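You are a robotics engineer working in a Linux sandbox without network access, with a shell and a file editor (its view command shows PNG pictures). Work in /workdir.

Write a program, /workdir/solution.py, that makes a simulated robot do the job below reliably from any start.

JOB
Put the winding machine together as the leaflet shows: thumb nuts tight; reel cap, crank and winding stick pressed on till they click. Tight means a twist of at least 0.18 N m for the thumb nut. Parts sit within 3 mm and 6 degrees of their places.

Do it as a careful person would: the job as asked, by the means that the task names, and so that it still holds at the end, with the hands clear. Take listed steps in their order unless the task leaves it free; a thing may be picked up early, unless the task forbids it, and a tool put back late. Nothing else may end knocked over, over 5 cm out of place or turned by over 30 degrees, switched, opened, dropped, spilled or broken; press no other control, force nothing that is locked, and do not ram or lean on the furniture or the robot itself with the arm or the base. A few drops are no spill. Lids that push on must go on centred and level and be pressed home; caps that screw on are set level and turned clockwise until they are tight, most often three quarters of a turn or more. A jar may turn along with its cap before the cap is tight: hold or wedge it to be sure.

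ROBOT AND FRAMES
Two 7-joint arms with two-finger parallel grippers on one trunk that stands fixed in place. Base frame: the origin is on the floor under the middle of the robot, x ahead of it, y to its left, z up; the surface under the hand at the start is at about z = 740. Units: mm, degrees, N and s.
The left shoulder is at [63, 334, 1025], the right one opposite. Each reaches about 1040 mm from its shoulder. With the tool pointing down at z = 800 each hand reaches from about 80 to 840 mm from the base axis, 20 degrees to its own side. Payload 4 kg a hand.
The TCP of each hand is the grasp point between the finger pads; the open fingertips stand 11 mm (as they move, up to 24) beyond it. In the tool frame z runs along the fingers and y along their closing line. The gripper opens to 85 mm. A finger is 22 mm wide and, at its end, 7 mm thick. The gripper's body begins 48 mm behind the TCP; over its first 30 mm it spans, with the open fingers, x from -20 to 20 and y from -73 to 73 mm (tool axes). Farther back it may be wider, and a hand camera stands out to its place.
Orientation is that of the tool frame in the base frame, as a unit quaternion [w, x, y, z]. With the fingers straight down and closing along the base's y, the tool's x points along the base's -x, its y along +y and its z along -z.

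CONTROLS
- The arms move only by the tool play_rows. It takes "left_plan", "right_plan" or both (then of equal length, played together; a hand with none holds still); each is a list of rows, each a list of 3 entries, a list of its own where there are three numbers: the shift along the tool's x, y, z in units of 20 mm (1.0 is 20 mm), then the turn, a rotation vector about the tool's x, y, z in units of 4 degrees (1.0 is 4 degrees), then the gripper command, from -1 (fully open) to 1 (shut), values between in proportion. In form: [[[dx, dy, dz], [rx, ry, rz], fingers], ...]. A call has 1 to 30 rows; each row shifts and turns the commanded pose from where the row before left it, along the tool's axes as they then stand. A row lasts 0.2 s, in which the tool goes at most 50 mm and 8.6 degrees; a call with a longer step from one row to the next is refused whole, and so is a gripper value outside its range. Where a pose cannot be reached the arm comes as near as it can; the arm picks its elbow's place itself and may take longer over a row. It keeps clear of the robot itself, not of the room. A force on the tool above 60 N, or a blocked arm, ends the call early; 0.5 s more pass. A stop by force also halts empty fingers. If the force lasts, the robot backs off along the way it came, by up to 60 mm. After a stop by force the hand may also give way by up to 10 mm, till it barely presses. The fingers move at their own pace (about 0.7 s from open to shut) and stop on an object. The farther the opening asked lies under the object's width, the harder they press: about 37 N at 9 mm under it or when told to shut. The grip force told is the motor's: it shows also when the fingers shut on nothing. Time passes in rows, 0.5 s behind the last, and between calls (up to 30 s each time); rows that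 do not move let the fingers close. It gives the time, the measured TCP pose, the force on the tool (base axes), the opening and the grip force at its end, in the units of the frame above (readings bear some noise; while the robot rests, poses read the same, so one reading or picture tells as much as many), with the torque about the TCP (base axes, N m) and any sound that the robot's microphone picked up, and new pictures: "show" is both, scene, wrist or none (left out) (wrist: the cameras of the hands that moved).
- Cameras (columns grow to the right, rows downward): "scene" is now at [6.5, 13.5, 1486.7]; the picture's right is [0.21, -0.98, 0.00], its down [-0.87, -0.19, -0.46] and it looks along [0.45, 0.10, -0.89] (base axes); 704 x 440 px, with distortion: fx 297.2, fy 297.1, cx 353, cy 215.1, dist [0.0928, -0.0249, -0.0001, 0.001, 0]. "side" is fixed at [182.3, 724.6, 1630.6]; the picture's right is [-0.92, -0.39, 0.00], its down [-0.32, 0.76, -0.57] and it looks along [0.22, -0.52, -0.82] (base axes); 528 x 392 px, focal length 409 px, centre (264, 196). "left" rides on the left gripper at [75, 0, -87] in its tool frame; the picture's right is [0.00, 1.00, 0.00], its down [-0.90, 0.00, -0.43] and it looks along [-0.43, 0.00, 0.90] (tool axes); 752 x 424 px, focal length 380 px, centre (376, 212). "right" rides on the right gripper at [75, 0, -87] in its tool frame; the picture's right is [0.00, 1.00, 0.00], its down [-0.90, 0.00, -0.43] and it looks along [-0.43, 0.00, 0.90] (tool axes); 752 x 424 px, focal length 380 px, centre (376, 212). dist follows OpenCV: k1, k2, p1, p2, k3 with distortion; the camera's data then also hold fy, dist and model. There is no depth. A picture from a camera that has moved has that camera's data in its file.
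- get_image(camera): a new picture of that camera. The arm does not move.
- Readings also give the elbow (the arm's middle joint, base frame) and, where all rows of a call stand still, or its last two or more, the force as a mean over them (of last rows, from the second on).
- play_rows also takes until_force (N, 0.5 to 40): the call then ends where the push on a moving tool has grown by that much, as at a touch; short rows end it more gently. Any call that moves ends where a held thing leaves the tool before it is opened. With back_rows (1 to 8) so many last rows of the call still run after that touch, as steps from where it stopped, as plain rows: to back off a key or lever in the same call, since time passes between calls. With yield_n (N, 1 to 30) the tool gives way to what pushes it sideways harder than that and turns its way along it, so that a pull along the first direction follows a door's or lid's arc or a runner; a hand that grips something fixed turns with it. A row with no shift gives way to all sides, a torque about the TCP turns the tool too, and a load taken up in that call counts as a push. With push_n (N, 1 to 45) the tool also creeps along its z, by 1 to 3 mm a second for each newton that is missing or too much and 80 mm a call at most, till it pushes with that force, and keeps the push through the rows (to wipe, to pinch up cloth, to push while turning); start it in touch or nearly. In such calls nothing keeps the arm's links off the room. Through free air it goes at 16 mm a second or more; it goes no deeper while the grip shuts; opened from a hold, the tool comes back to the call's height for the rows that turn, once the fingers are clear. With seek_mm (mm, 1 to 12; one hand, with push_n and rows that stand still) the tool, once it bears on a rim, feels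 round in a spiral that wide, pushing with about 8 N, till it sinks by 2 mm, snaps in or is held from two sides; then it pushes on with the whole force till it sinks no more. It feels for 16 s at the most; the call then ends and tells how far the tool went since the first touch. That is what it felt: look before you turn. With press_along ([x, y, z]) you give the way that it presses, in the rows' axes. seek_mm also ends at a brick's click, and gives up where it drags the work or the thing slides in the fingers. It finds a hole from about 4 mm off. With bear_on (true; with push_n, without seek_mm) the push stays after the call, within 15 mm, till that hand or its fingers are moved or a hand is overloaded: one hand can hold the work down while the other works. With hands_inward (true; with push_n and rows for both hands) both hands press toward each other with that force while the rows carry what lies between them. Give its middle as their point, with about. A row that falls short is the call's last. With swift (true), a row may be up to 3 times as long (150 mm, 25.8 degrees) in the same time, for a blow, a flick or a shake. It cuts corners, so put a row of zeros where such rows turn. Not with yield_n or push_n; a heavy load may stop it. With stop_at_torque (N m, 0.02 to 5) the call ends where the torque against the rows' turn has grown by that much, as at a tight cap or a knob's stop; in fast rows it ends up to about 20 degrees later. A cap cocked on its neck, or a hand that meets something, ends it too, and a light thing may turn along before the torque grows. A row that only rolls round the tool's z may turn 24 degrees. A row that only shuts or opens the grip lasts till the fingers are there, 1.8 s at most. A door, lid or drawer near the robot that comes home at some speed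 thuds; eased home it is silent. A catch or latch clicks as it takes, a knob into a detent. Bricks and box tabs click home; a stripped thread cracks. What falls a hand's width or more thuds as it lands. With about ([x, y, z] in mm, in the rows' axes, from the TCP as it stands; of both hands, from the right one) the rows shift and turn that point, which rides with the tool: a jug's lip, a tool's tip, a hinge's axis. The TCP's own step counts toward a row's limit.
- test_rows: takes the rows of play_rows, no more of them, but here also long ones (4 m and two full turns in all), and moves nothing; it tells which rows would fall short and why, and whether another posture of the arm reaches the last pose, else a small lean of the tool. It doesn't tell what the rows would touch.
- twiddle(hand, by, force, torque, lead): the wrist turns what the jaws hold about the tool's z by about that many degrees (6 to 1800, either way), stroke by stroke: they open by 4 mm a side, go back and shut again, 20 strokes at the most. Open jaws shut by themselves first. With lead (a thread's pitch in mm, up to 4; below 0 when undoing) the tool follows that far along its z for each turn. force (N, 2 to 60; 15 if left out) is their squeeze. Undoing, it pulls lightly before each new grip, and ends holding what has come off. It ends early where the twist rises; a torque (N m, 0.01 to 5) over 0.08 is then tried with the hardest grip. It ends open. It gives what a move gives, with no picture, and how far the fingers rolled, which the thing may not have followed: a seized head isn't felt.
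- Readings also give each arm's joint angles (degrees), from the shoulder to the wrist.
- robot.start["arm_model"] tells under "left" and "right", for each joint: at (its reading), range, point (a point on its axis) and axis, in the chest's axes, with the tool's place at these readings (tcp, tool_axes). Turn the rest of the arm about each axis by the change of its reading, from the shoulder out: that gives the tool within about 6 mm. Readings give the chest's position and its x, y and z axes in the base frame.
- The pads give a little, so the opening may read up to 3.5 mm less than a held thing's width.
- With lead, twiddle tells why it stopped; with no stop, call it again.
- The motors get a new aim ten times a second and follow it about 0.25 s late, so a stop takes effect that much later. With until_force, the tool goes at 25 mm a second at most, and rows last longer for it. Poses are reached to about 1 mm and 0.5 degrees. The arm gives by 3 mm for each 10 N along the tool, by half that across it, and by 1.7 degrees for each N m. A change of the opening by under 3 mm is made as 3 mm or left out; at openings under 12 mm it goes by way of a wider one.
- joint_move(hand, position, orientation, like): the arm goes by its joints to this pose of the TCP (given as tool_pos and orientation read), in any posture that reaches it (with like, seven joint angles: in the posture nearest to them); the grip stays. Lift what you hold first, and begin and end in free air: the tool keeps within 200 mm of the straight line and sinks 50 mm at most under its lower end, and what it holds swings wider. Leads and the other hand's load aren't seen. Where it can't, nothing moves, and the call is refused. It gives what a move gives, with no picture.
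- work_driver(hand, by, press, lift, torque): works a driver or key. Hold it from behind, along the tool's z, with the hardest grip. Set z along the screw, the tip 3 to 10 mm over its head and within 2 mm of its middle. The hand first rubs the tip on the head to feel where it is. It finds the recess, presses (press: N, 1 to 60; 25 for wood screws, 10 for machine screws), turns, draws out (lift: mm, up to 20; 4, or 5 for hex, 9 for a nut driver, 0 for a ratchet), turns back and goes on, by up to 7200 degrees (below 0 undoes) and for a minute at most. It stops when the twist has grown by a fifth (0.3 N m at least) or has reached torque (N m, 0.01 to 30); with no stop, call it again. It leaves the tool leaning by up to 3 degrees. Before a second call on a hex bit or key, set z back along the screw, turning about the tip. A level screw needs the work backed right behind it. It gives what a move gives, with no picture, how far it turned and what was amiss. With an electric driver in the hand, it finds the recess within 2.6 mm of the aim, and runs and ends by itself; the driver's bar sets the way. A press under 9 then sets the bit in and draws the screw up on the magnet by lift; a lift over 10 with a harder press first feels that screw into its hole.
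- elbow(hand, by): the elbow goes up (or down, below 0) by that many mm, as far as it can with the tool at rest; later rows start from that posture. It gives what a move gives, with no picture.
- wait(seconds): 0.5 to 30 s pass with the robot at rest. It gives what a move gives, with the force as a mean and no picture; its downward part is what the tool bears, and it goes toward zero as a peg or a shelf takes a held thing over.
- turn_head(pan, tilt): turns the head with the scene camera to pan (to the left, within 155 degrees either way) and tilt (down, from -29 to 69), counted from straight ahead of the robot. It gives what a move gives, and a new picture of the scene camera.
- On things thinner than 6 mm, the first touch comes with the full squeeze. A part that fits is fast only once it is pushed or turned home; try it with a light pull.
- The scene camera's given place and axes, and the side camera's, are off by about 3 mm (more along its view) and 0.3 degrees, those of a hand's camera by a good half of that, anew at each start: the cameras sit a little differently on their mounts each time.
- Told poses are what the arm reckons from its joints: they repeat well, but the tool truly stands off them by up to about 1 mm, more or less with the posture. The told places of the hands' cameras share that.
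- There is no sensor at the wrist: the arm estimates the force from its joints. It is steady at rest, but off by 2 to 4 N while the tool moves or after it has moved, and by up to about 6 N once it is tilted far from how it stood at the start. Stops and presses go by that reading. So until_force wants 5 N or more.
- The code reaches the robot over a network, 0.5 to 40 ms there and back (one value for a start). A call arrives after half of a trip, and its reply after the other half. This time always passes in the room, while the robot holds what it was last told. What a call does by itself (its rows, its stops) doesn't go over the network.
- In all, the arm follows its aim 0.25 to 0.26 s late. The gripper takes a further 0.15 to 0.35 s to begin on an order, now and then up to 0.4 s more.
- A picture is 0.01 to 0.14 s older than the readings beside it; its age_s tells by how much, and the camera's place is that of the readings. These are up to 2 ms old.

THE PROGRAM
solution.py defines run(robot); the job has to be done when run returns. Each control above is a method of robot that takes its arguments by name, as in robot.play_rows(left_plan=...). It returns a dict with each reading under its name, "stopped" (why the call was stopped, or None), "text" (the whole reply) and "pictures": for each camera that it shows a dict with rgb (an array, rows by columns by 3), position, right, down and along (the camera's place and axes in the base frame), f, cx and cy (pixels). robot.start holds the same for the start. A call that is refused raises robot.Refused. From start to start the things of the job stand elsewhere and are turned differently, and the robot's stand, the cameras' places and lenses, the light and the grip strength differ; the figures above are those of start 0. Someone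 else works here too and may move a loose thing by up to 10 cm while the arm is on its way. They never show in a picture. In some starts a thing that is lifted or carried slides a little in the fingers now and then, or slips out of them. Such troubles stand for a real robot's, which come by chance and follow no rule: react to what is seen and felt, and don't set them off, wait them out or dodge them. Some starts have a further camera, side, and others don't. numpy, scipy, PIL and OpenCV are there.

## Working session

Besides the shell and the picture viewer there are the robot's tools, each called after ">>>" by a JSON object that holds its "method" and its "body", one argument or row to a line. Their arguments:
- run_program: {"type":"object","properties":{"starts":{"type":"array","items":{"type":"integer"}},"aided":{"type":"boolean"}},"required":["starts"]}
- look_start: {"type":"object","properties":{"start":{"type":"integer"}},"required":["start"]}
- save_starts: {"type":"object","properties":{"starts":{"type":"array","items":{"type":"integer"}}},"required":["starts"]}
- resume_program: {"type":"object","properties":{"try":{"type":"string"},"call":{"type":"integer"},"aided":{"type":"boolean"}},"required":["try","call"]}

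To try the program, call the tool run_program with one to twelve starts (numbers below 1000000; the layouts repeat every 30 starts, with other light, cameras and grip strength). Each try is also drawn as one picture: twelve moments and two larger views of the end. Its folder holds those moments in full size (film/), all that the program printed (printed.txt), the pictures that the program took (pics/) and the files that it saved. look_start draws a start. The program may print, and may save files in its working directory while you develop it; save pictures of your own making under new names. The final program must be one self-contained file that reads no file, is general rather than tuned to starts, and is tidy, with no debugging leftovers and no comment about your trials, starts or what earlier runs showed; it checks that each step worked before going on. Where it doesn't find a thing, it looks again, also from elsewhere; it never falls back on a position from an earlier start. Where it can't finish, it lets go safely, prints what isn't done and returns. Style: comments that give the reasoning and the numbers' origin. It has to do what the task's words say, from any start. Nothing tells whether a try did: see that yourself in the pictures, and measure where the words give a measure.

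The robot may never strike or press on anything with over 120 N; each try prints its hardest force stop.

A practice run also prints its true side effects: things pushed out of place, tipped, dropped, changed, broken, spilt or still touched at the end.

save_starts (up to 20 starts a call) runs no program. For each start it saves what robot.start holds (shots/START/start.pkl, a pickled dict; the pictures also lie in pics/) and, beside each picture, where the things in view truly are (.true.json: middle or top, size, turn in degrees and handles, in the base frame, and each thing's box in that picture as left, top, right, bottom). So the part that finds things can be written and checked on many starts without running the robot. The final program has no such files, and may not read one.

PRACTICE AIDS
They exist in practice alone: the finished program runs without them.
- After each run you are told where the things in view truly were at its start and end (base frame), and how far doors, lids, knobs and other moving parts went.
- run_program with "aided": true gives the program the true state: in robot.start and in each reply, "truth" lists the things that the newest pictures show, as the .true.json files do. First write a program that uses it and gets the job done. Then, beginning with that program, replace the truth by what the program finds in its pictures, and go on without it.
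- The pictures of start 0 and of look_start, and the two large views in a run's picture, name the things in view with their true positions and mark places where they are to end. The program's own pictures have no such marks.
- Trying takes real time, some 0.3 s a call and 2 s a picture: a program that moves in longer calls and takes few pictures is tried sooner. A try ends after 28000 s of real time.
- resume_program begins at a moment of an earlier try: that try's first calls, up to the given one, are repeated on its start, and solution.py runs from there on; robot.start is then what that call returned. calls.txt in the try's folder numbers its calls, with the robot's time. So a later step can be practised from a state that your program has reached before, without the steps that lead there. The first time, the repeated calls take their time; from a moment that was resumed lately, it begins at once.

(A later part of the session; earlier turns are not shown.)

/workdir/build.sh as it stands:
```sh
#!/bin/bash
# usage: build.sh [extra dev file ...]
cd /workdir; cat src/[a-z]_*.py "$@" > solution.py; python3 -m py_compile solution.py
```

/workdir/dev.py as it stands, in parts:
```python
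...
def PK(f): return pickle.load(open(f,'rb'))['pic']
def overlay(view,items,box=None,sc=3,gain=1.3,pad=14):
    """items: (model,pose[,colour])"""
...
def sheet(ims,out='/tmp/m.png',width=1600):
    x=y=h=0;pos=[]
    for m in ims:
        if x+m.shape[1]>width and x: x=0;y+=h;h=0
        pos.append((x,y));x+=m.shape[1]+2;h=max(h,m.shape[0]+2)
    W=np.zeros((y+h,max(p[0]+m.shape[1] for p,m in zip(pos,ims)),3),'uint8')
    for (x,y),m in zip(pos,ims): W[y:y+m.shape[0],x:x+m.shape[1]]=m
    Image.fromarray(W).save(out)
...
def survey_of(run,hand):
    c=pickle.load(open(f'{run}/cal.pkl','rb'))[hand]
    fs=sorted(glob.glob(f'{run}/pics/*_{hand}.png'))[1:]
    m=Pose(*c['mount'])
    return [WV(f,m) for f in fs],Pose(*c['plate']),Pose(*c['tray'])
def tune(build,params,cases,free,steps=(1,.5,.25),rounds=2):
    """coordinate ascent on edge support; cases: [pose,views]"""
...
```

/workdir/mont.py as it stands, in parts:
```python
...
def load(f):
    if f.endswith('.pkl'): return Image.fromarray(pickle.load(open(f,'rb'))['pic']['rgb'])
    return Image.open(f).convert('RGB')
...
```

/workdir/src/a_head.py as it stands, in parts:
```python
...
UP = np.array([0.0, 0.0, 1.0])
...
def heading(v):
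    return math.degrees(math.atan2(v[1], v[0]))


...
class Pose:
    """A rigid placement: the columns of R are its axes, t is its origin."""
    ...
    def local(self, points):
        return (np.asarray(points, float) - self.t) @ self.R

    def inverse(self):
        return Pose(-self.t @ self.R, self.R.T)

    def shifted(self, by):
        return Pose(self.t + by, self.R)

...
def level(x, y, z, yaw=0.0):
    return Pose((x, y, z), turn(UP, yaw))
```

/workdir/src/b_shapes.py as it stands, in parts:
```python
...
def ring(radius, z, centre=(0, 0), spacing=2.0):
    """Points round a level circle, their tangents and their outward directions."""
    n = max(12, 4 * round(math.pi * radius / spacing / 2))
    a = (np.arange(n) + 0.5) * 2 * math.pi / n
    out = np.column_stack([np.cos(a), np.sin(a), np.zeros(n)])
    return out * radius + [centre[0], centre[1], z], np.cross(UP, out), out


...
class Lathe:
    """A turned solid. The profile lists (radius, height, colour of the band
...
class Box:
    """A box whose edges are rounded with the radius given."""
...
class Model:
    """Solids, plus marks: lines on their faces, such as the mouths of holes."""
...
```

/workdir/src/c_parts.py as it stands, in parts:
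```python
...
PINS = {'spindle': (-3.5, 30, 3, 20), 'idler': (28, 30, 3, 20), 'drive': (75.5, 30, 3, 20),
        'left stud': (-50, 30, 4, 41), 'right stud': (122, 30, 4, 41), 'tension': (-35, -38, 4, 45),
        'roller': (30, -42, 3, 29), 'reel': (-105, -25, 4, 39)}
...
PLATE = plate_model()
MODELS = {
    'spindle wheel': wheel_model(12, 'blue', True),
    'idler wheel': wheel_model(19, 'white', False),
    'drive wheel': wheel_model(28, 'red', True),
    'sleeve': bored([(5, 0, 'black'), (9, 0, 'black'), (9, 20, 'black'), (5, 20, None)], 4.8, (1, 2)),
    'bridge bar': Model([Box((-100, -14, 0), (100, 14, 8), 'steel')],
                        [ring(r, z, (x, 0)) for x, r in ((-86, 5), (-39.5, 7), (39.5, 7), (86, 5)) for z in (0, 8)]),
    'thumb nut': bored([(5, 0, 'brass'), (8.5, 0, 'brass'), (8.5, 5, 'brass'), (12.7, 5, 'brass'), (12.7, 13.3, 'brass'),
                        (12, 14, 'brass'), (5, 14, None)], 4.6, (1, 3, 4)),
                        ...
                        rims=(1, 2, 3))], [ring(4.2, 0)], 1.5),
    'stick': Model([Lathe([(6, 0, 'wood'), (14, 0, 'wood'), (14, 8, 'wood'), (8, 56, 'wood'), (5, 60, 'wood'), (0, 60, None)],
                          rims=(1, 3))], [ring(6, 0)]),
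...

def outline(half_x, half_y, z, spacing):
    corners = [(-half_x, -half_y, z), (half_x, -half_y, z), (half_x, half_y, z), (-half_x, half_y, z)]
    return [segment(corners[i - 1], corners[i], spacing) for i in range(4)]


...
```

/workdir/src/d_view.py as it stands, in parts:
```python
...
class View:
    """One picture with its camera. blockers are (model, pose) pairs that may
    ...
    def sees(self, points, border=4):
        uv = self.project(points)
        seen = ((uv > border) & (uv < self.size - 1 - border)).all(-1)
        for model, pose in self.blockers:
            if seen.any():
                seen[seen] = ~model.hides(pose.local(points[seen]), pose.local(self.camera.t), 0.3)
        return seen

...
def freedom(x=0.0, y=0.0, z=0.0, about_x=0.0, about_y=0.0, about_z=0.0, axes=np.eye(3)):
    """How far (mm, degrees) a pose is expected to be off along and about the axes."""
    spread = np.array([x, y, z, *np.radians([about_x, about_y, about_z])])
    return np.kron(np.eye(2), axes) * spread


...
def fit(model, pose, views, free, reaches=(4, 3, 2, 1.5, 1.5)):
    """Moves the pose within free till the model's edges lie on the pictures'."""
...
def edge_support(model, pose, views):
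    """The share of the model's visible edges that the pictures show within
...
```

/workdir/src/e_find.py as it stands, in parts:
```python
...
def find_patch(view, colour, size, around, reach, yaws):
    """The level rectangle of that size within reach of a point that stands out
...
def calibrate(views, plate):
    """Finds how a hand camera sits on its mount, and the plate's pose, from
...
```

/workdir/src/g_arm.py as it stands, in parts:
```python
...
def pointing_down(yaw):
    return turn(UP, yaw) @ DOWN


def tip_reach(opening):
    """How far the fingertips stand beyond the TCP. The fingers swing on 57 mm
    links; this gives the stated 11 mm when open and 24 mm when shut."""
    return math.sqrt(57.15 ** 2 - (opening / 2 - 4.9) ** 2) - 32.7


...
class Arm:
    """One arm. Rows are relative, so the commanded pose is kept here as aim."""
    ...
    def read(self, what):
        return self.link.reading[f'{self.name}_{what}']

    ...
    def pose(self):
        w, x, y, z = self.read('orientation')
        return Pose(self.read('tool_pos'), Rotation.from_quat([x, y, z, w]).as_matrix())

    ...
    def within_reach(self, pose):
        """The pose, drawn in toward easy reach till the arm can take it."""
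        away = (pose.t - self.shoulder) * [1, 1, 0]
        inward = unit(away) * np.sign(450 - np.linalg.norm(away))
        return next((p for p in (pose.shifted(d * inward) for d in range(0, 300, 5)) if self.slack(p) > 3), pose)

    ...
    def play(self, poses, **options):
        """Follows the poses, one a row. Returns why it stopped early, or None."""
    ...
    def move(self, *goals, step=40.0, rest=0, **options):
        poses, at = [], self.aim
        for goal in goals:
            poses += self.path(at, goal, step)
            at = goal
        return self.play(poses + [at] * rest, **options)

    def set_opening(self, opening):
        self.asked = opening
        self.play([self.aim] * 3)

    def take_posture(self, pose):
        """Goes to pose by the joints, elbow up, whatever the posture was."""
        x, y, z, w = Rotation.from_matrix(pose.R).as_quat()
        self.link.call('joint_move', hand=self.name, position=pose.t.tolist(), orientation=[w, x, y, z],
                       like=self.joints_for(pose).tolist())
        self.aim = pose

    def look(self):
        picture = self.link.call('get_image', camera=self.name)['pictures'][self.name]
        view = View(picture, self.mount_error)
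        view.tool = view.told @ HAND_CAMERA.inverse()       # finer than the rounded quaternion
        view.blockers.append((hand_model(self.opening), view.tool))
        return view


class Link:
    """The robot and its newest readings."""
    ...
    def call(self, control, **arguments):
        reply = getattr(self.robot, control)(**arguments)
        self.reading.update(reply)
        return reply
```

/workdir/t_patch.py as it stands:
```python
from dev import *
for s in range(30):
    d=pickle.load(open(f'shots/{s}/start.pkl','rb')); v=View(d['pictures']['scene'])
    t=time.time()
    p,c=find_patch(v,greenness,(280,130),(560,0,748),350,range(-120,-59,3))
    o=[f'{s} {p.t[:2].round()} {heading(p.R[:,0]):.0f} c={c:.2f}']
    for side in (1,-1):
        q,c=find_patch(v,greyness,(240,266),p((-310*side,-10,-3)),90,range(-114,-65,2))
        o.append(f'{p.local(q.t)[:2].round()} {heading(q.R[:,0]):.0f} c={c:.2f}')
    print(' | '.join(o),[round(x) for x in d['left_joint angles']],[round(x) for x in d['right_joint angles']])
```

View /tmp/m.png

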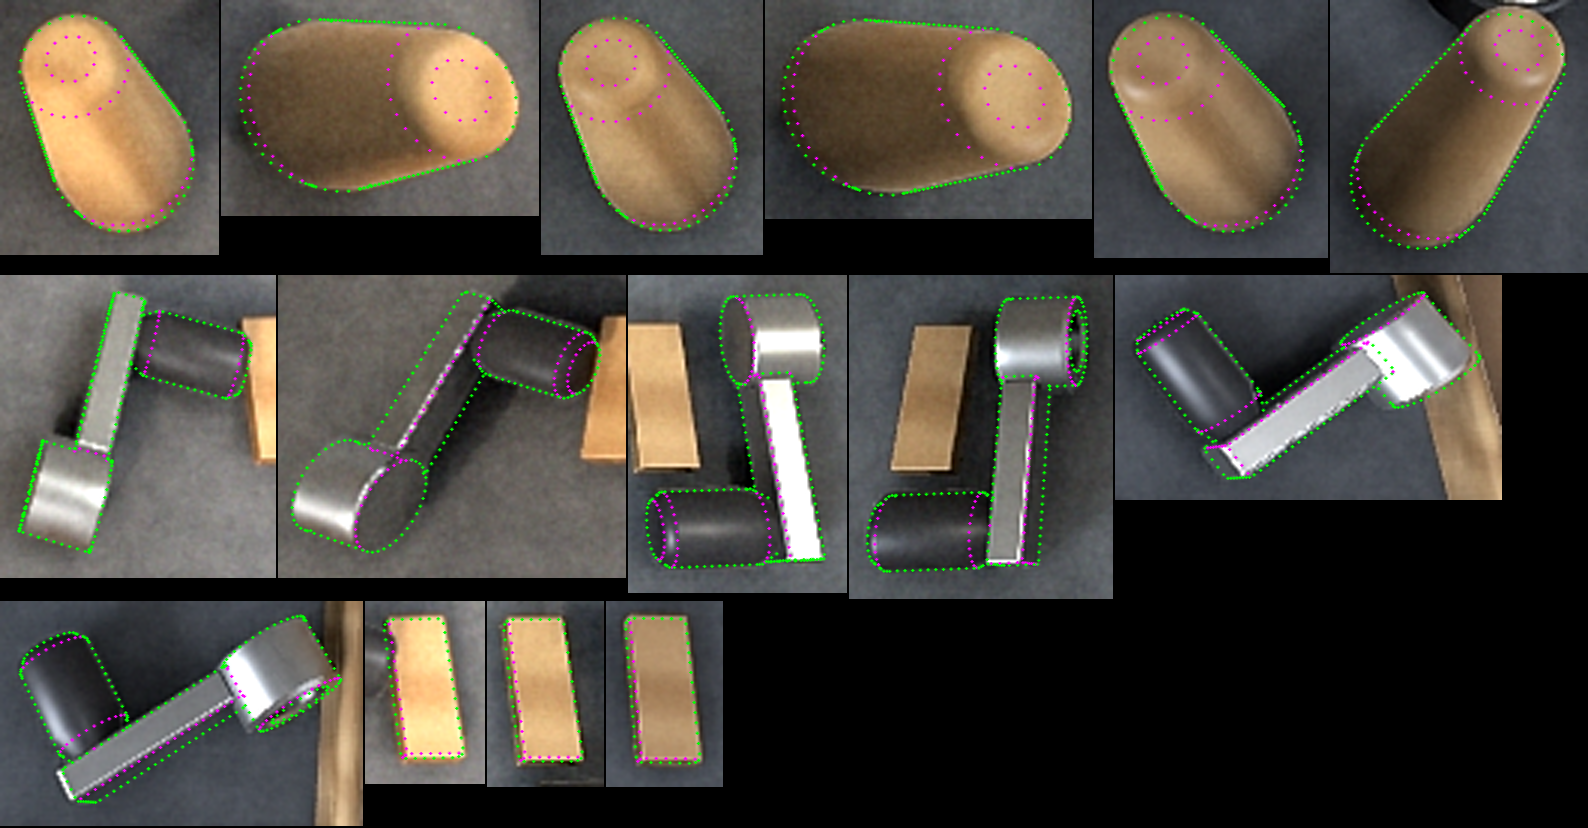

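```bash
cd /workdir; cat > t_sc2.py <<'E'
from dev import *
ims=[]
for n,c in (('stick',None),('crank',None)):
    for k in 'st':
        v=View(PK(f'runs/005_start23/{n}_{k}.pkl')); print(v.camera.t,v.camera.R[:,2])
        ims.append(cv2.resize(np.clip(v.rgb[::-1,::-1][60:400,210:540]*1.3,0,255).astype('uint8'),None,fx=2.4,fy=2.4,interpolation=cv2.INTER_CUBIC))
sheet(ims,width=1600)
print([t for t in pickle.load(open('truth30.pkl','rb'))[23] if t['centre'][1]<0])
E
python3 t_sc2.py
```

```text
[ 347.8 -282.8  892.6] [ 0.89018036  0.00393743 -0.45559129]
[ 457.3 -237.4  937. ] [ 0.42820339  0.00399952 -0.90367354]
[ 348.6 -282.8  893.4] [ 0.88629492 -0.00395733 -0.46310437]
[ 457.  -312.3  936.2] [ 4.35697681e-01  5.19762461e-04 -9.00092918e-01]
[{'name': 'drive wheel', 'centre': [586.0, -366.0, 768.0], 'size': [56.0, 56.0, 47.0], 'yaw': -86.0, 'tilt': 0, 'foot_top_z': [745.0, 792.0]}, {'name': 'idler wheel', 'centre': [481.0, -402.0, 752.0], 'size': [38.0, 38.0, 14.0], 'yaw': -107.0, 'tilt': 0, 'foot_top_z': [745.0, 759.0]}, {'name': 'spindle wheel', 'centre': [576.0, -216.0, 768.0], 'size': [24.0, 24.0, 47.0], 'yaw': -86.0, 'tilt': 0, 'foot_top_z': [745.0, 792.0]}, {'name': 'bridge bar', 'centre': [671.0, -286.0, 761.0], 'size': [200.0, 28.0, 8.0], 'yaw': -86.0, 'tilt': 0, 'foot_top_z': [757.0, 765.0]}, {'name': 'hand crank', 'centre': [492.0, -313.0, 763.0], 'size': [54.0, 20.0, 36.0], 'yaw': -86.0, 'tilt': 0, 'foot_top_z': [745.0, 781.0]}]
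```

View /tmp/m.png

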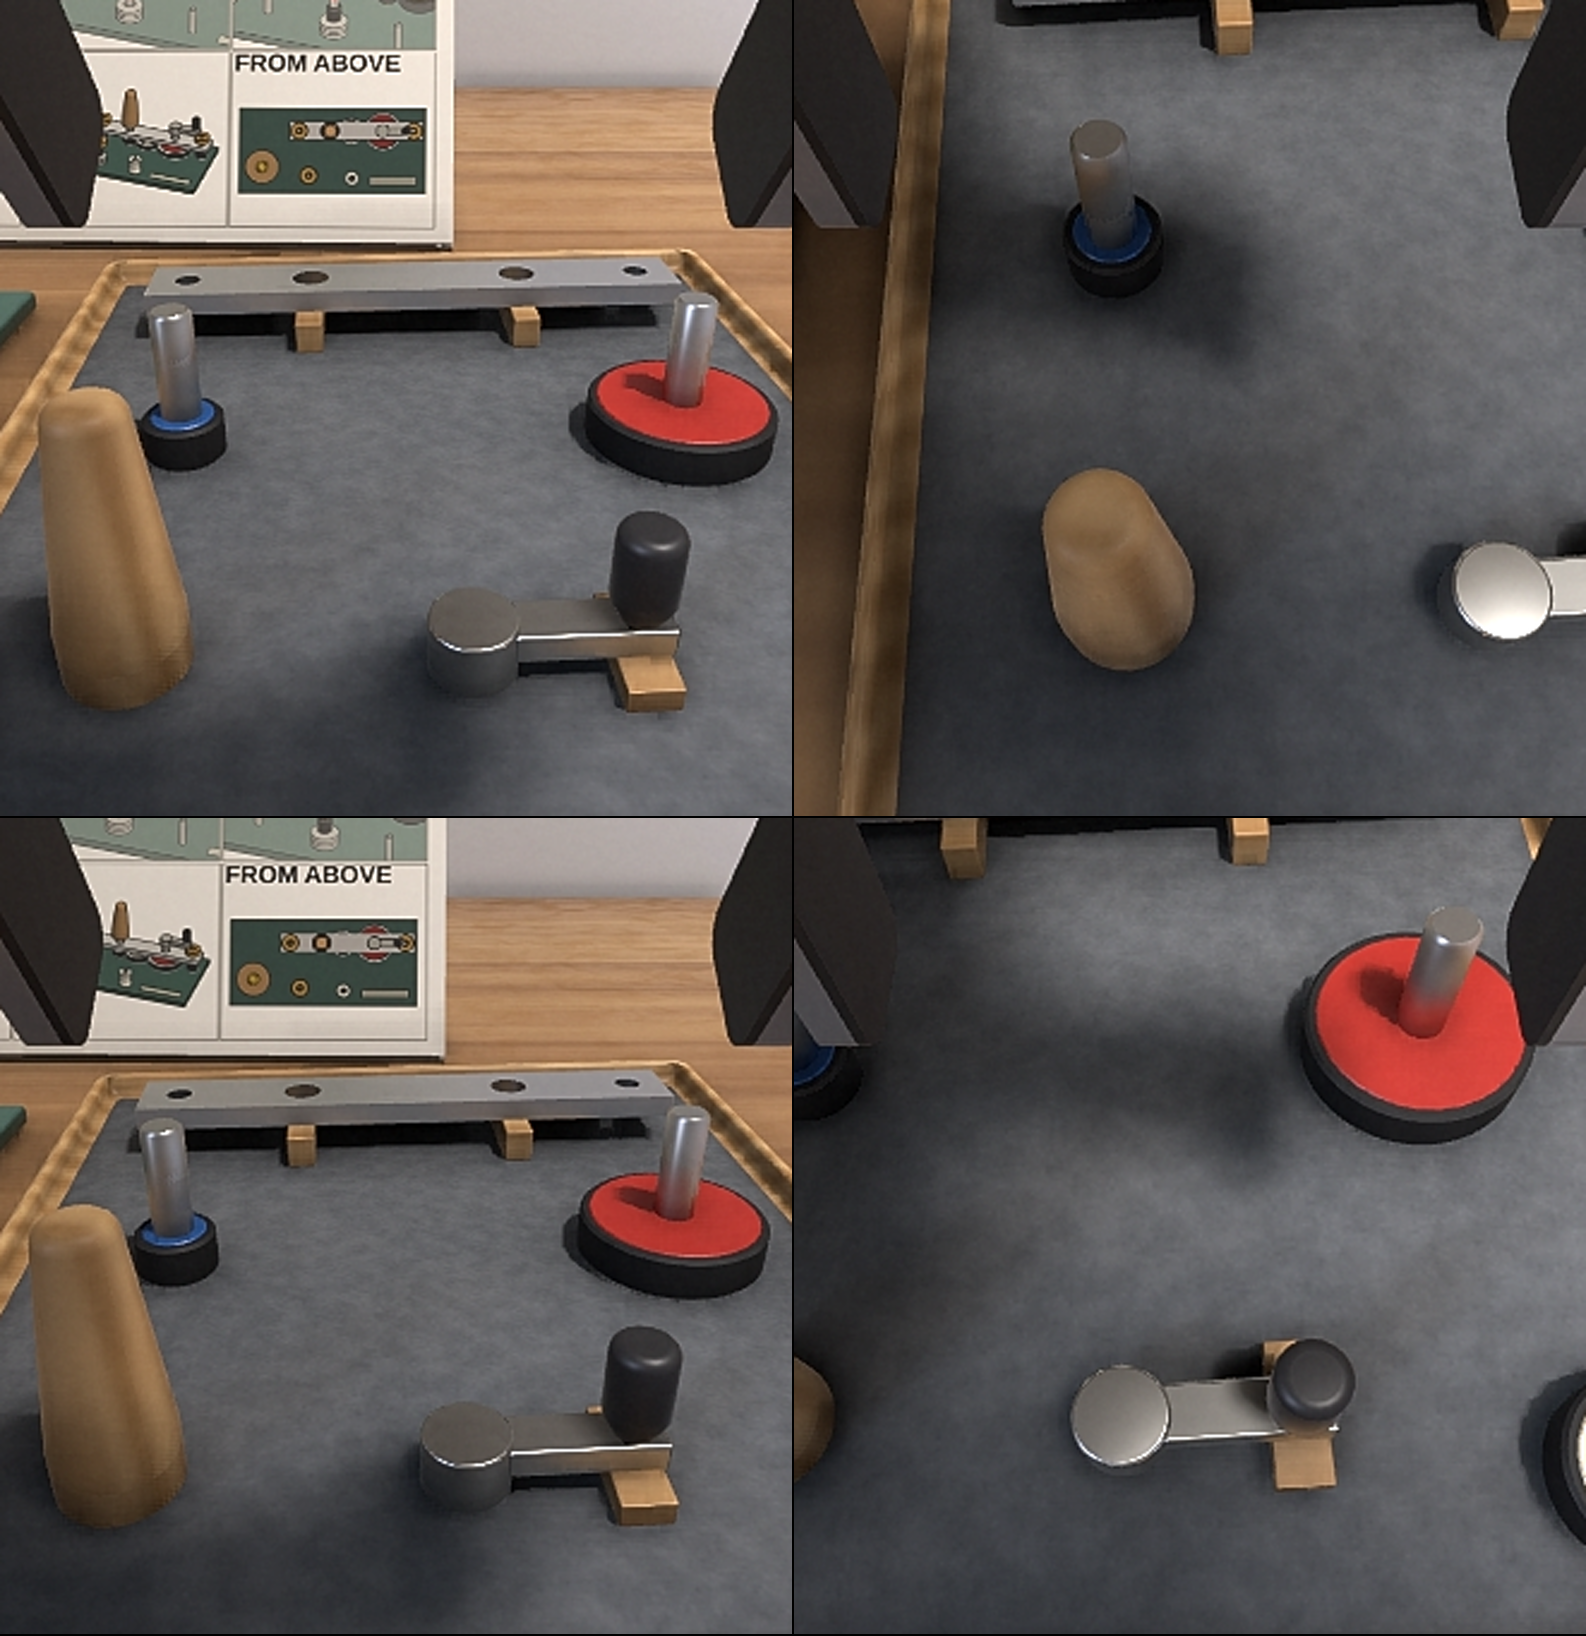

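```bash
cd /workdir; cat > t_sc.py <<'E'
from dev import *
def stick(r1,z1,r2,z2,r3,h):
    return Model([Lathe([(6,0,'wood'),(r1,0,'wood'),(r1,z1,'wood'),(r2,z2,'wood'),(r3,h,'wood'),(0,h,None)],rims=(1,3,4))],[ring(6,0)],crease_weight=0.0)
def crank(rh,hh,aw,a0,a1,al,kx,rk,k0,k1,kr,kh):
    return Model([Lathe([(6,0,'steel'),(rh,0,'steel'),(rh,hh,'steel'),(0,hh,None)],rims=(1,2)),Box((8,-aw,a0),(al,aw,a1),'steel'),
        Lathe([(rk-2,a1,'black'),(rk,k0,'black'),(rk,k1,'black'),(kr,kh,'black'),(0,kh,None)],(kx,0),rims=(1,2,3))],[ring(6.2,0)],1.5)
def block(w,d,h): return Model([Box((-w/2,-d/2,0),(w/2,d/2,h),'wood')])
P=pickle.load(open('/tmp/p.pkl','rb'))
cs=[];cc=[];cb=[]
for i,run in enumerate(['runs/007_start8','runs/007_start5','runs/007_start1']):
    V=survey_of(run,'right')[0][3:]
    for C,p in zip((cs,cc,cb),P): C.append([Pose(*p[i]),V])
W={k:View(PK(f'runs/005_start23/{k}.pkl')) for k in ('stick_s','stick_t','crank_s','crank_t')}
K=level(492,-313,745,-86)@level(-17,0,0)
ps=dict(r1=14,z1=14,r2=8.5,z2=63,r3=5,h=66); pc=dict(rh=9.5,hh=14,aw=6,a0=6,a1=12,al=43,kx=36,rk=7.5,k0=16,k1=33,kr=5,kh=36); pb=dict(w=12,d=30,h=6)
for k in ('stick_s','crank_s','crank_t'): cc.append([fit(crank(**pc),K,[W[k]],freedom(5,5,1,0,0,2),(10,7,4,2)),[W[k]]]); cb.append([fit(block(**pb),cc[-1][0]@level(37,0,0),[W[k]],freedom(3,3),(6,4,2)),[W[k]]])
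for k in ('stick_s','stick_t'): cs.append([fit(stick(**ps),K@level(-70,0,0),[W[k]],freedom(8,8),(20,14,10,7,4,2)),[W[k]]])
print([K.local(c[0].t) for c in cs[-2:]])
ps=tune(stick,ps,cs,freedom(2,2),(1,.5),1)
pc=tune(crank,pc,cc,freedom(2,2,.3,3,3,3),(.5,),1)
ims=[]
for m,C in ((stick(**ps),cs),(crank(**pc),cc),(block(**pb),cb)):
    for p,V in C[1:]:
        n=0
        for v in V[::-1]:
            if v.sees(p(m.skin)).all() and n<1: ims.append(overlay(v,[(m,p)],sc=3,pad=8)); n+=1
sheet(ims,width=1600)
E
time python3 t_sc.py
```

```text
[array([-72.31909624,   9.45230648,   0.        ]), array([-72.47574907,   7.43722384,   0.        ])]
1 0.728 {'r1': 14, 'z1': 10, 'r2': 8.5, 'z2': 60, 'r3': 6, 'h': 65}
0.5 0.83 {'r1': 14, 'z1': 12.0, 'r2': 8.5, 'z2': 60.5, 'r3': 6, 'h': 64.5}
0.5 0.707 {'rh': 9.5, 'hh': 13.5, 'aw': 6, 'a0': 6, 'a1': 12.5, 'al': 42.0, 'kx': 36, 'rk': 7.0, 'k0': 16.5, 'k1': 34.0, 'kr': 4.5, 'kh': 36}
real	0m29.754s
user	0m28.945s
sys	0m0.247s
```

View /tmp/m.png

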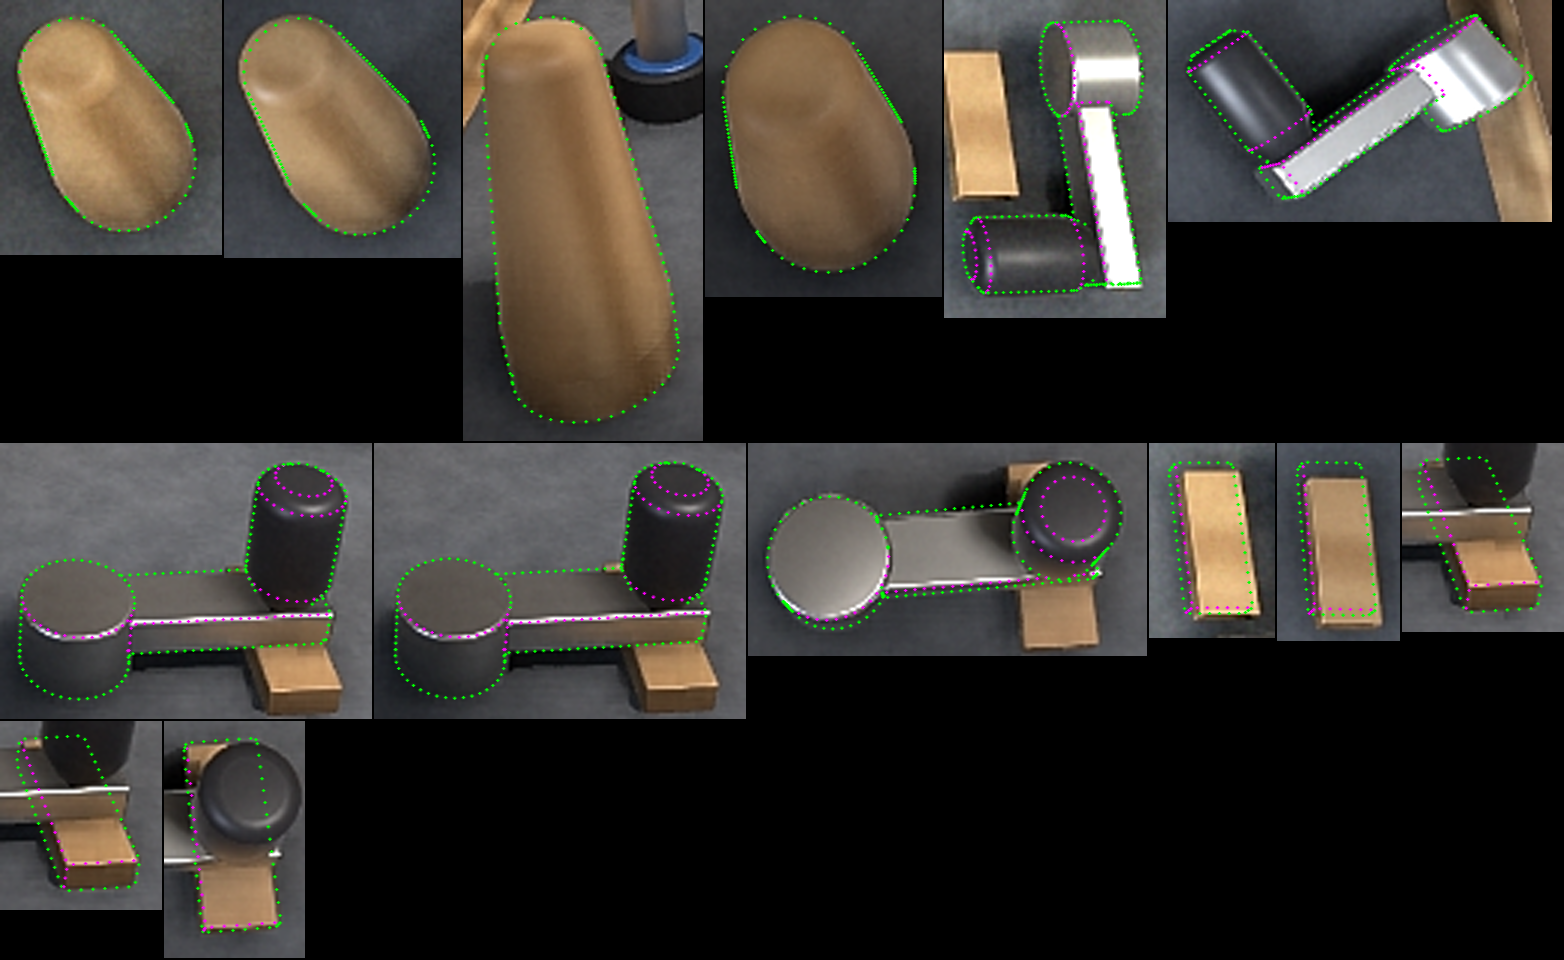

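```bash
cd /workdir; python3 - <<'E'
s=open('src/c_parts.py').read()
a=s.index("    'stick': Model("); b=s.index("}\n\n\ndef outline")
s=s[:a]+"""    'stick': Model([Lathe([(6, 0, 'wood'), (14, 0, 'wood'), (14, 12, 'wood'), (8.5, 60.5, 'wood'), (6, 64.5, 'wood'),
                           (0, 64.5, None)], rims=(1, 3, 4))], [ring(6.3, 0)], crease_weight=0),
    # The crank's x points from the hub to the knob.
    'crank': Model([Lathe([(6, 0, 'steel'), (9.5, 0, 'steel'), (9.5, 13.5, 'steel'), (0, 13.5, None)], rims=(1, 2)),
                    Box((8, -5.7, 6), (42, 5.7, 12.2), 'steel'),
                    Lathe([(4.5, 12.2, 'black'), (7, 16.5, 'black'), (7, 34, 'black'), (4.5, 36, 'black'), (0, 36, None)],
                          (36, 0), rims=(1, 2, 3))], [ring(6.3, 0)], 1.5),
    'block': Model([Box((-6, -15, 0), (6, 15, 6), 'wood')]),    # the crank's rest in its tray
"""+s[b:]
open('src/c_parts.py','w').write(s)
E
python3 t_patch.py | cut -c1-95 | sed -n '14p;17p;24,28p'; python3 - <<'E'
from dev import *
d=pickle.load(open('shots/0/start.pkl','rb'))
class R: start=d
a=Arm(Link(R),'left'); print(a.shoulder,a.upper,a.fore,a.hand)
E
```

```text
13 [527.  57.] -90 c=0.11 | [-301.  -34.] -90 c=0.25 | [304. -67.] -90 c=0.21 [-9, 24, 36, 72, 
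16 [521.   3.] -90 c=0.13 | [-301.  -34.] -90 c=0.25 | [321. -32.] -94 c=0.21 [-50, 30, -82, 92
23 [623.  15.] -90 c=0.12 | [-298.  -34.] -90 c=0.23 | [300. -44.] -86 c=0.21 [-31, 34, -50, 86
24 [575.   0.] -90 c=0.12 | [-298.  -37.] -90 c=0.23 | [316. -38.] -96 c=0.22 [-23, 12, -50, 90
25 [521. 105.] -90 c=0.13 | [-298.  -34.] -90 c=0.25 | [348. -38.] -100 c=0.22 [16, 11, 38, 86,
26 [572.   9.] -90 c=0.13 | [-295.  -37.] -90 c=0.24 | [330. -60.] -88 c=0.23 [133, -31, 98, 91
27 [572. 114.] -90 c=0.12 | [-295.  -37.] -90 c=0.23 | [331. -34.] -98 c=0.19 [61, 18, 86, 85, 
[  60.1  329.9 1024.7] 420.80459835890576 314.40383267384 309.50003231017604Traceback (most recent call last):
  File "<stdin>", line 2, in <module>
ValueError: substring not found
```

```bash
cd /workdir; python3 - <<'E'
s=open('src/c_parts.py').read()
a=s.index("    'stick': Model("); b=s.index("\n}\n",a)+1
s=s[:a]+"""    'stick': Model([Lathe([(6, 0, 'wood'), (14, 0, 'wood'), (14, 12, 'wood'), (8.5, 60.5, 'wood'), (6, 64.5, 'wood'),
                           (0, 64.5, None)], rims=(1, 3, 4))], [ring(6.3, 0)], crease_weight=0),
    # The crank's x points from the hub to the knob.
    'crank': Model([Lathe([(6, 0, 'steel'), (9.5, 0, 'steel'), (9.5, 13.5, 'steel'), (0, 13.5, None)], rims=(1, 2)),
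                    Box((8, -5.7, 6), (42, 5.7, 12.2), 'steel'),
                    Lathe([(4.5, 12.2, 'black'), (7, 16.5, 'black'), (7, 34, 'black'), (4.5, 36, 'black'), (0, 36, None)],
                          (36, 0), rims=(1, 2, 3))], [ring(6.3, 0)], 1.5),
    'block': Model([Box((-6, -15, 0), (6, 15, 6), 'wood')]),    # the crank's rest in its tray
"""+s[b:]
open('src/c_parts.py','w').write(s)
E
cat > x3.py <<'E'

import pickle
NAMES = {'drive wheel': 'drive wheel', 'idler wheel': 'idler wheel', 'spindle wheel': 'spindle wheel', 'spacer sleeve': 'sleeve', 'bridge bar': 'bridge bar', 'tension disc': 'disc',
         'tension spring': 'spring', 'strip reel': 'reel', 'guide roller': 'roller', 'thumb nut': 'thumb nut', 'reel cap': 'cap', 'hand crank': 'crank'}
GRIP = {'spindle wheel': (12, 18), 'drive wheel': (12, 18), 'idler wheel': (38, 3), 'sleeve': (18, 4), 'bridge bar': (28, 0), 'thumb nut': (25.5, 4), 'disc': (26, 1.5), 'spring': (13, 3),
        'roller': (20, 1.5), 'reel': (50, 1.5), 'cap': (18, 2.5), 'stick': (28, 3), 'crank': (19, 2)}
STEPS = [('spindle wheel', 'spindle', 3, 20), ('idler wheel', 'idler', 3, 20), ('drive wheel', 'drive', 3, 20), ('sleeve', 'left stud', 0, 41), ('sleeve', 'right stud', 0, 41), ('bridge bar', None, 20, 50),
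         ('thumb nut', 'left stud', 28, 41), ('thumb nut', 'right stud', 28, 41), ('disc', 'tension', 0, 45), ('disc', 'tension', 8, 45), ('spring', 'tension', 16, 45), ('thumb nut', 'tension', 32, 45),
         ('roller', 'roller', 0, 29), ('reel', 'reel', 0, 39), ('cap', 'reel', 26, 39), ('crank', 'drive', 36, 50), ('stick', 'spindle', 34, 50)]
def short(L):
    t = L.reading['text']
    return ' | '.join(l for l in t.split('\n') if not l.startswith(('left_', 'right_', 't:', 'chest', 'head', 'truth')))[:400]
def run(robot):
    L = Link(robot); A = {n: Arm(L, n) for n in ('left', 'right')}
    scene = View(robot.start['pictures']['scene'])
    plate, c = find_patch(scene, greenness, (280, 130), (560, 0, 748), 350, range(-120, -59, 3))
    things = {}
    for t in TRUTH:
        k = NAMES[t['name']]; p = level(*t['centre'][:2], t['foot_top_z'][0], t['yaw'])
        things[(k, *t['centre'])] = [k, p @ level(-17, 0, 0) if k == 'crank' else p]
    things = list(things.values())
    tray = find_patch(scene, greyness, (240, 266), plate((310, -10, -3)), 90, range(-114, -65, 2))[0]
    things.append(['stick', [p for k, p in things if k == 'crank'][0] @ level(-72, 8, 0)])
    for n, a in A.items():
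        a.take_posture(Pose((380, 380 * a.side, 1080), pointing_down(90 * a.side)))
    for n, a in A.items():
        a.park = Pose((350, 450 * a.side, 980), pointing_down(90 * a.side))
        a.move(a.park); views = []
        for yaw in (20, 110, 200):
            R = pointing_down(yaw * a.side)
            a.move(a.within_reach(Pose(plate.t * [1, 1, 0] + 865 * UP + 10 * R[:, 0], R)), rest=3)
            views.append(a.look())
        a.mount_error, a.plate, sup = calibrate(views, plate)
        print(n, a.mount_error.t.round(1), a.plate.t.round(1), round(heading(a.plate.R[:, 0]), 2), round(sup, 2))
        a.move(a.park)
    pickle.dump({n: dict(mount=(a.mount_error.t, a.mount_error.R), plate=(a.plate.t, a.plate.R), tray=(tray.t, tray.R)) for n, a in A.items()}, open('cal.pkl', 'wb'))
    mounted = []; last = None
    def at(p, z): return Pose([p.t[0], p.t[1], z], p.R)
    def settle(a, goal):
        for _ in range(2):
            e = goal.t - a.pose.t
            if np.abs(e).max() < 0.25: break
            a.play([a.aim.shifted(e)] * 3)
    for kind, pin, seat, top in STEPS:
        i = [k for k, p in things].index(kind); _, pose = things.pop(i); m = MODELS[kind]
        a = A['left' if pose.t[1] > plate.t[1] else 'right']
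        if last is not None and last is not a: last.move(last.park)
        last = a
        width, tip = GRIP[kind]
        yaw = 90 * a.side
        if kind in ('bridge bar', 'crank'): yaw = heading(pose.R[:, 0])
        def grasp(p): return Pose(p.t + UP * (tip + tip_reach(width)), pointing_down(yaw))
        a.asked = 85
        g = grasp(pose); over = at(g.shifted(-55 * g.R[:, 0]), 870)
        a.move(at(a.aim, 870), over, rest=3); V = [a.look()]
        a.move(g.shifted(UP * (m.hi[2] + 10 - tip)), rest=3); V.append(a.look())
        p = fit(m, pose, V, freedom(4, 4, 0, 0, 0, 2), (10, 7, 4, 2, 1.5))
        p = fit(m, p, V, freedom(1, 1, .7, 0, 0, 1), (2, 1.5))
        print('\n==', kind, a.name, 'seen', (p.t - pose.t).round(1), 'sup', round(edge_support(m, p, V)[0], 2))
        if kind in ('bridge bar', 'crank'): yaw = heading(p.R[:, 0])
        else: p = level(*p.t, yaw)
        g = grasp(p); a.asked = width + 12
        a.move(g.shifted(UP * (m.hi[2] + 10 - tip)), rest=4)
        s = a.move(g, step=5, rest=3, until_force=8); settle(a, g)
        a.asked = 0; a.play([a.aim] * 5)
        held = a.pose.inverse() @ p; held.t[1] = 0
        v = a.look(); q = fit(m, v.tool @ held, [v], freedom(1, .3, .1, 0, 1, 0, axes=v.tool.R))
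        print(' grip', s, 'w', a.opening, a.read('finger_force'), 'F', a.force, 'held', held.t.round(1), 'fit', v.tool.local(q.t).round(1), round(edge_support(m, q, [v])[0], 2))
        xy = PINS[pin][:2] if pin else (36, 30)
        def goal(z): return a.plate @ level(*xy, z, 0 if kind in ('bridge bar', 'crank') or a.side < 0 else 180) @ held.inverse()
        a.move(at(a.aim, 870), at(goal(0), 870), goal(top + 6), rest=3)
        v = a.look(); q = fit(m, v.tool @ held, [v], freedom(1, .3, .1, 0, 1, 0, axes=v.tool.R))
        v.blockers += [(m, q)] + [(mm, a.plate @ pp) for mm, pp in mounted]
        pl = fit(PLATE, a.plate, [v], freedom(1, 1, 0.2, 0, 0, .3), (3, 2, 1.5))
        print(' hover w', a.opening, 'fit', v.tool.local(q.t).round(1), 'pin shift', (pl((*xy, 0)) - a.plate((*xy, 0))).round(2), round(edge_support(PLATE, pl, [v])[0], 2), 'err', (a.pose.t - a.aim.t).round(1))
        settle(a, goal(top + 6))
        off = a.aim.t - goal(top + 6).t
        s = a.move(goal(seat - 3).shifted(off), step=2, rest=2, until_force=8)
        z = lambda: a.plate.local((a.pose @ held).t).round(1) - [*xy, 0]
        print(' down', z(), 'F', a.force, short(L))
        if kind == 'thumb nut':
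            for _ in range(3):
                L.call('twiddle', hand=a.name, by=1800, force=15, torque=0.25, lead=2); a.aim = a.pose
                print(' twiddle', z(), a.opening, a.read('torque'), short(L))
                if 'twist' in L.reading['text']: break
        elif kind in ('cap', 'crank', 'stick'):
            for f in (20, 45):
                a.play([a.aim] * 6, push_n=f); print(' push', f, z(), a.force, short(L))
                if 'click' in L.reading['text']: break
        elif z()[2] > seat + 2:
            a.play([a.aim] * 3, push_n=10, seek_mm=3); print(' seek', z(), a.force, short(L))
        a.set_opening(width + 8)
        a.move(a.aim.shifted(UP * (top - seat + 25)), step=15, rest=3)
        v = a.look(); v.blockers += [(mm, a.plate @ pp) for mm, pp in mounted if a.plate(pp.t)[2] > 748 + seat]
        q = fit(m, a.plate @ level(*xy, seat), [v], freedom(.4, .4, 4), (8, 5, 3, 2, 1.5))
        print(' seen at', (a.plate.local(q.t) - [*xy, 0]).round(1), round(edge_support(m, q, [v])[0], 2))
        mounted.append((m, a.plate.inverse() @ q))
    a.move(at(a.aim, 920), a.park)
E
python3 -c "
import pickle;print('TRUTH =',pickle.load(open('truth30.pkl','rb'))[16])" > /tmp/tr.py; ./build.sh x3.py /tmp/tr.py
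```

```text
(no output)
```

>>> {"method": "run_program", "body": {
  "starts": [16],
  "aided": true
}}

```text
start 16: the program crashed; ended at 948 s after 279 calls; force stops 0; side effects: none; picture: runs/008_start16/film.png
truly, at the start (base frame, mm): drive wheel middle [490.0, -385.0, 768.0], turned -95.0 degrees; idler wheel middle [496.0, -305.0, 752.0], turned -95.0 degrees; spindle wheel middle [502.0, -236.0, 768.0], turned -95.0 degrees; spacer sleeve middle [399.0, 388.0, 755.0], turned 46.0 degrees; spacer sleeve middle [582.0, 230.0, 755.0], turned -90.0 degrees; bridge bar middle [586.0, -318.0, 761.0], turned -95.0 degrees; tension disc middle [517.0, 290.0, 749.0], turned -90.0 degrees; tension disc middle [517.0, 230.0, 749.0], turned -90.0 degrees; tension spring middle [457.0, 230.0, 753.0], turned -90.0 degrees; strip reel middle [562.0, 467.0, 753.0], turned 180.0 degrees; guide roller middle [457.0, 290.0, 757.0], turned -90.0 degrees; thumb nut middle [437.0, 480.0, 747.0], turned 59.0 degrees; thumb nut middle [387.0, 286.0, 752.0], turned -31.0 degrees; thumb nut middle [397.0, 230.0, 752.0], turned -90.0 degrees; reel cap middle [508.0, 474.0, 748.0], turned 98.0 degrees; hand crank middle [405.0, -320.0, 763.0], turned -95.0 degrees
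truly, at the end (base frame, mm): drive wheel middle [557.0, -65.0, 776.0], turned -95.0 degrees; idler wheel middle [556.0, -18.0, 760.0], turned -95.0 degrees; spindle wheel middle [556.0, 13.0, 776.0], turned -95.0 degrees; spacer sleeve middle [556.0, 60.0, 760.0], turned 46.0 degrees; spacer sleeve middle [557.0, -112.0, 760.0], turned -90.0 degrees; bridge bar middle [557.0, -26.0, 774.0], turned -90.0 degrees; tension disc middle [489.0, 45.0, 754.0], turned -92.0 degrees; tension disc middle [489.0, 45.0, 762.0], turned -92.0 degrees; tension spring middle [489.0, 44.0, 774.0], turned -91.0 degrees; strip reel middle [560.0, 467.0, 753.0], turned 179.0 degrees; guide roller middle [485.0, -20.0, 762.0], turned -89.0 degrees; thumb nut middle [557.0, 60.0, 788.0], turned 109.0 degrees; thumb nut middle [557.0, -112.0, 785.0], turned -39.0 degrees; thumb nut middle [489.0, 45.0, 788.0], turned -101.0 degrees; reel cap middle [508.0, 474.0, 748.0], turned 98.0 degrees; hand crank middle [405.0, -320.0, 763.0], turned -95.0 degrees
manded pose now lies on the row's line, as far along as the tool got
 twiddle [-3.2  0.7 39. ] 38.8 [0.33, 0.23, 0.09] fingers rolled: 860.0 | strokes: 6
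 twiddle [-2.3  1.1 36.2] 38.8 [0.05, 0.38, 0.1] fingers rolled: 900.0 | strokes: 6
 twiddle [-3.3  0.2 35.4] 39.5 [0.0, -0.01, 0.19] fingers rolled: 399.0 | strokes: 5 | stopped: the twist at the wrist rose to the torque asked for
 seen at [-2.8  2.5 33.2] 0.72

== roller left seen [ 1.8 -2.8  1.1] sup 0.61
 grip None w 19.9 40.5 F [ 1.9 -0.3 -1.1] held [-0.   0.  24.9] fit [ 0.1  0.  24.9] 0.36
 hover w 19.9 fit [-0.   0.2 24.9] pin shift [-0.44  1.14  0.01] 0.28 err [-0.8  0.5  0.2]
 down [-0.2  0.6  3.2] F [ 1.5 -0.9  1. ] left joints allow a turn about the tool's z of: [170.0, -270.0] | stopped in row 19 (left hand): the force on the tool changed by as much as was asked; the commanded pose now lies on the row's line, as far along as the tool got
 seek [0.2 0.9 3. ] [-0.7  1.5  9.5] left joints allow a turn about the tool's z of: [170.0, -270.0] | the left tool went since the first touch: [0.2, -0.9, -0.2]
 seen at [-0.   2.5  3.1] 0.68

== reel left seen [ 1.9 -2.4  0.8] sup 0.59
 grip stopped in row 4 (left hand): the force on the tool changed by as much as was asked; the commanded pose now lies on the row's line, as far along as the tool got w 70.9 25.5 F [ 1.2  0.4 22.8] held [ 2.5  0.  28.2] fit [ 2.6  0.  28.2] 0.21
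 hover w 0.0 fit [ 3.3  0.2 28.2] pin shift [0. 0. 0.] 0.0 err [0. 0. 0.]
Traceback (most recent call last):
  File "solution.py", line 747, in run
    settle(a, goal(top + 6))
    ~~~~~~^^^^^^^^^^^^^^^^^^
  File "solution.py", line 714, in settle
    a.play([a.aim.shifted(e)] * 3)
    ~~~~~~^^^^^^^^^^^^^^^^^^^^^^^^
  File "solution.py", line 629, in play
    stopped = self.link.call('play_rows', **{f'{self.name}_plan': rows}, **options)['stopped']
              ~~~~~~~~~~~~~~^^^^^^^^^^^^^^^^^^^^^^^^^^^^^^^^^^^^^^^^^^^^^^^^^^^^^^^
  File "solution.py", line 668, in call
    reply = getattr(self.robot, control)(**arguments)
Refused: row 1 steps farther than a row can; nothing moved
```

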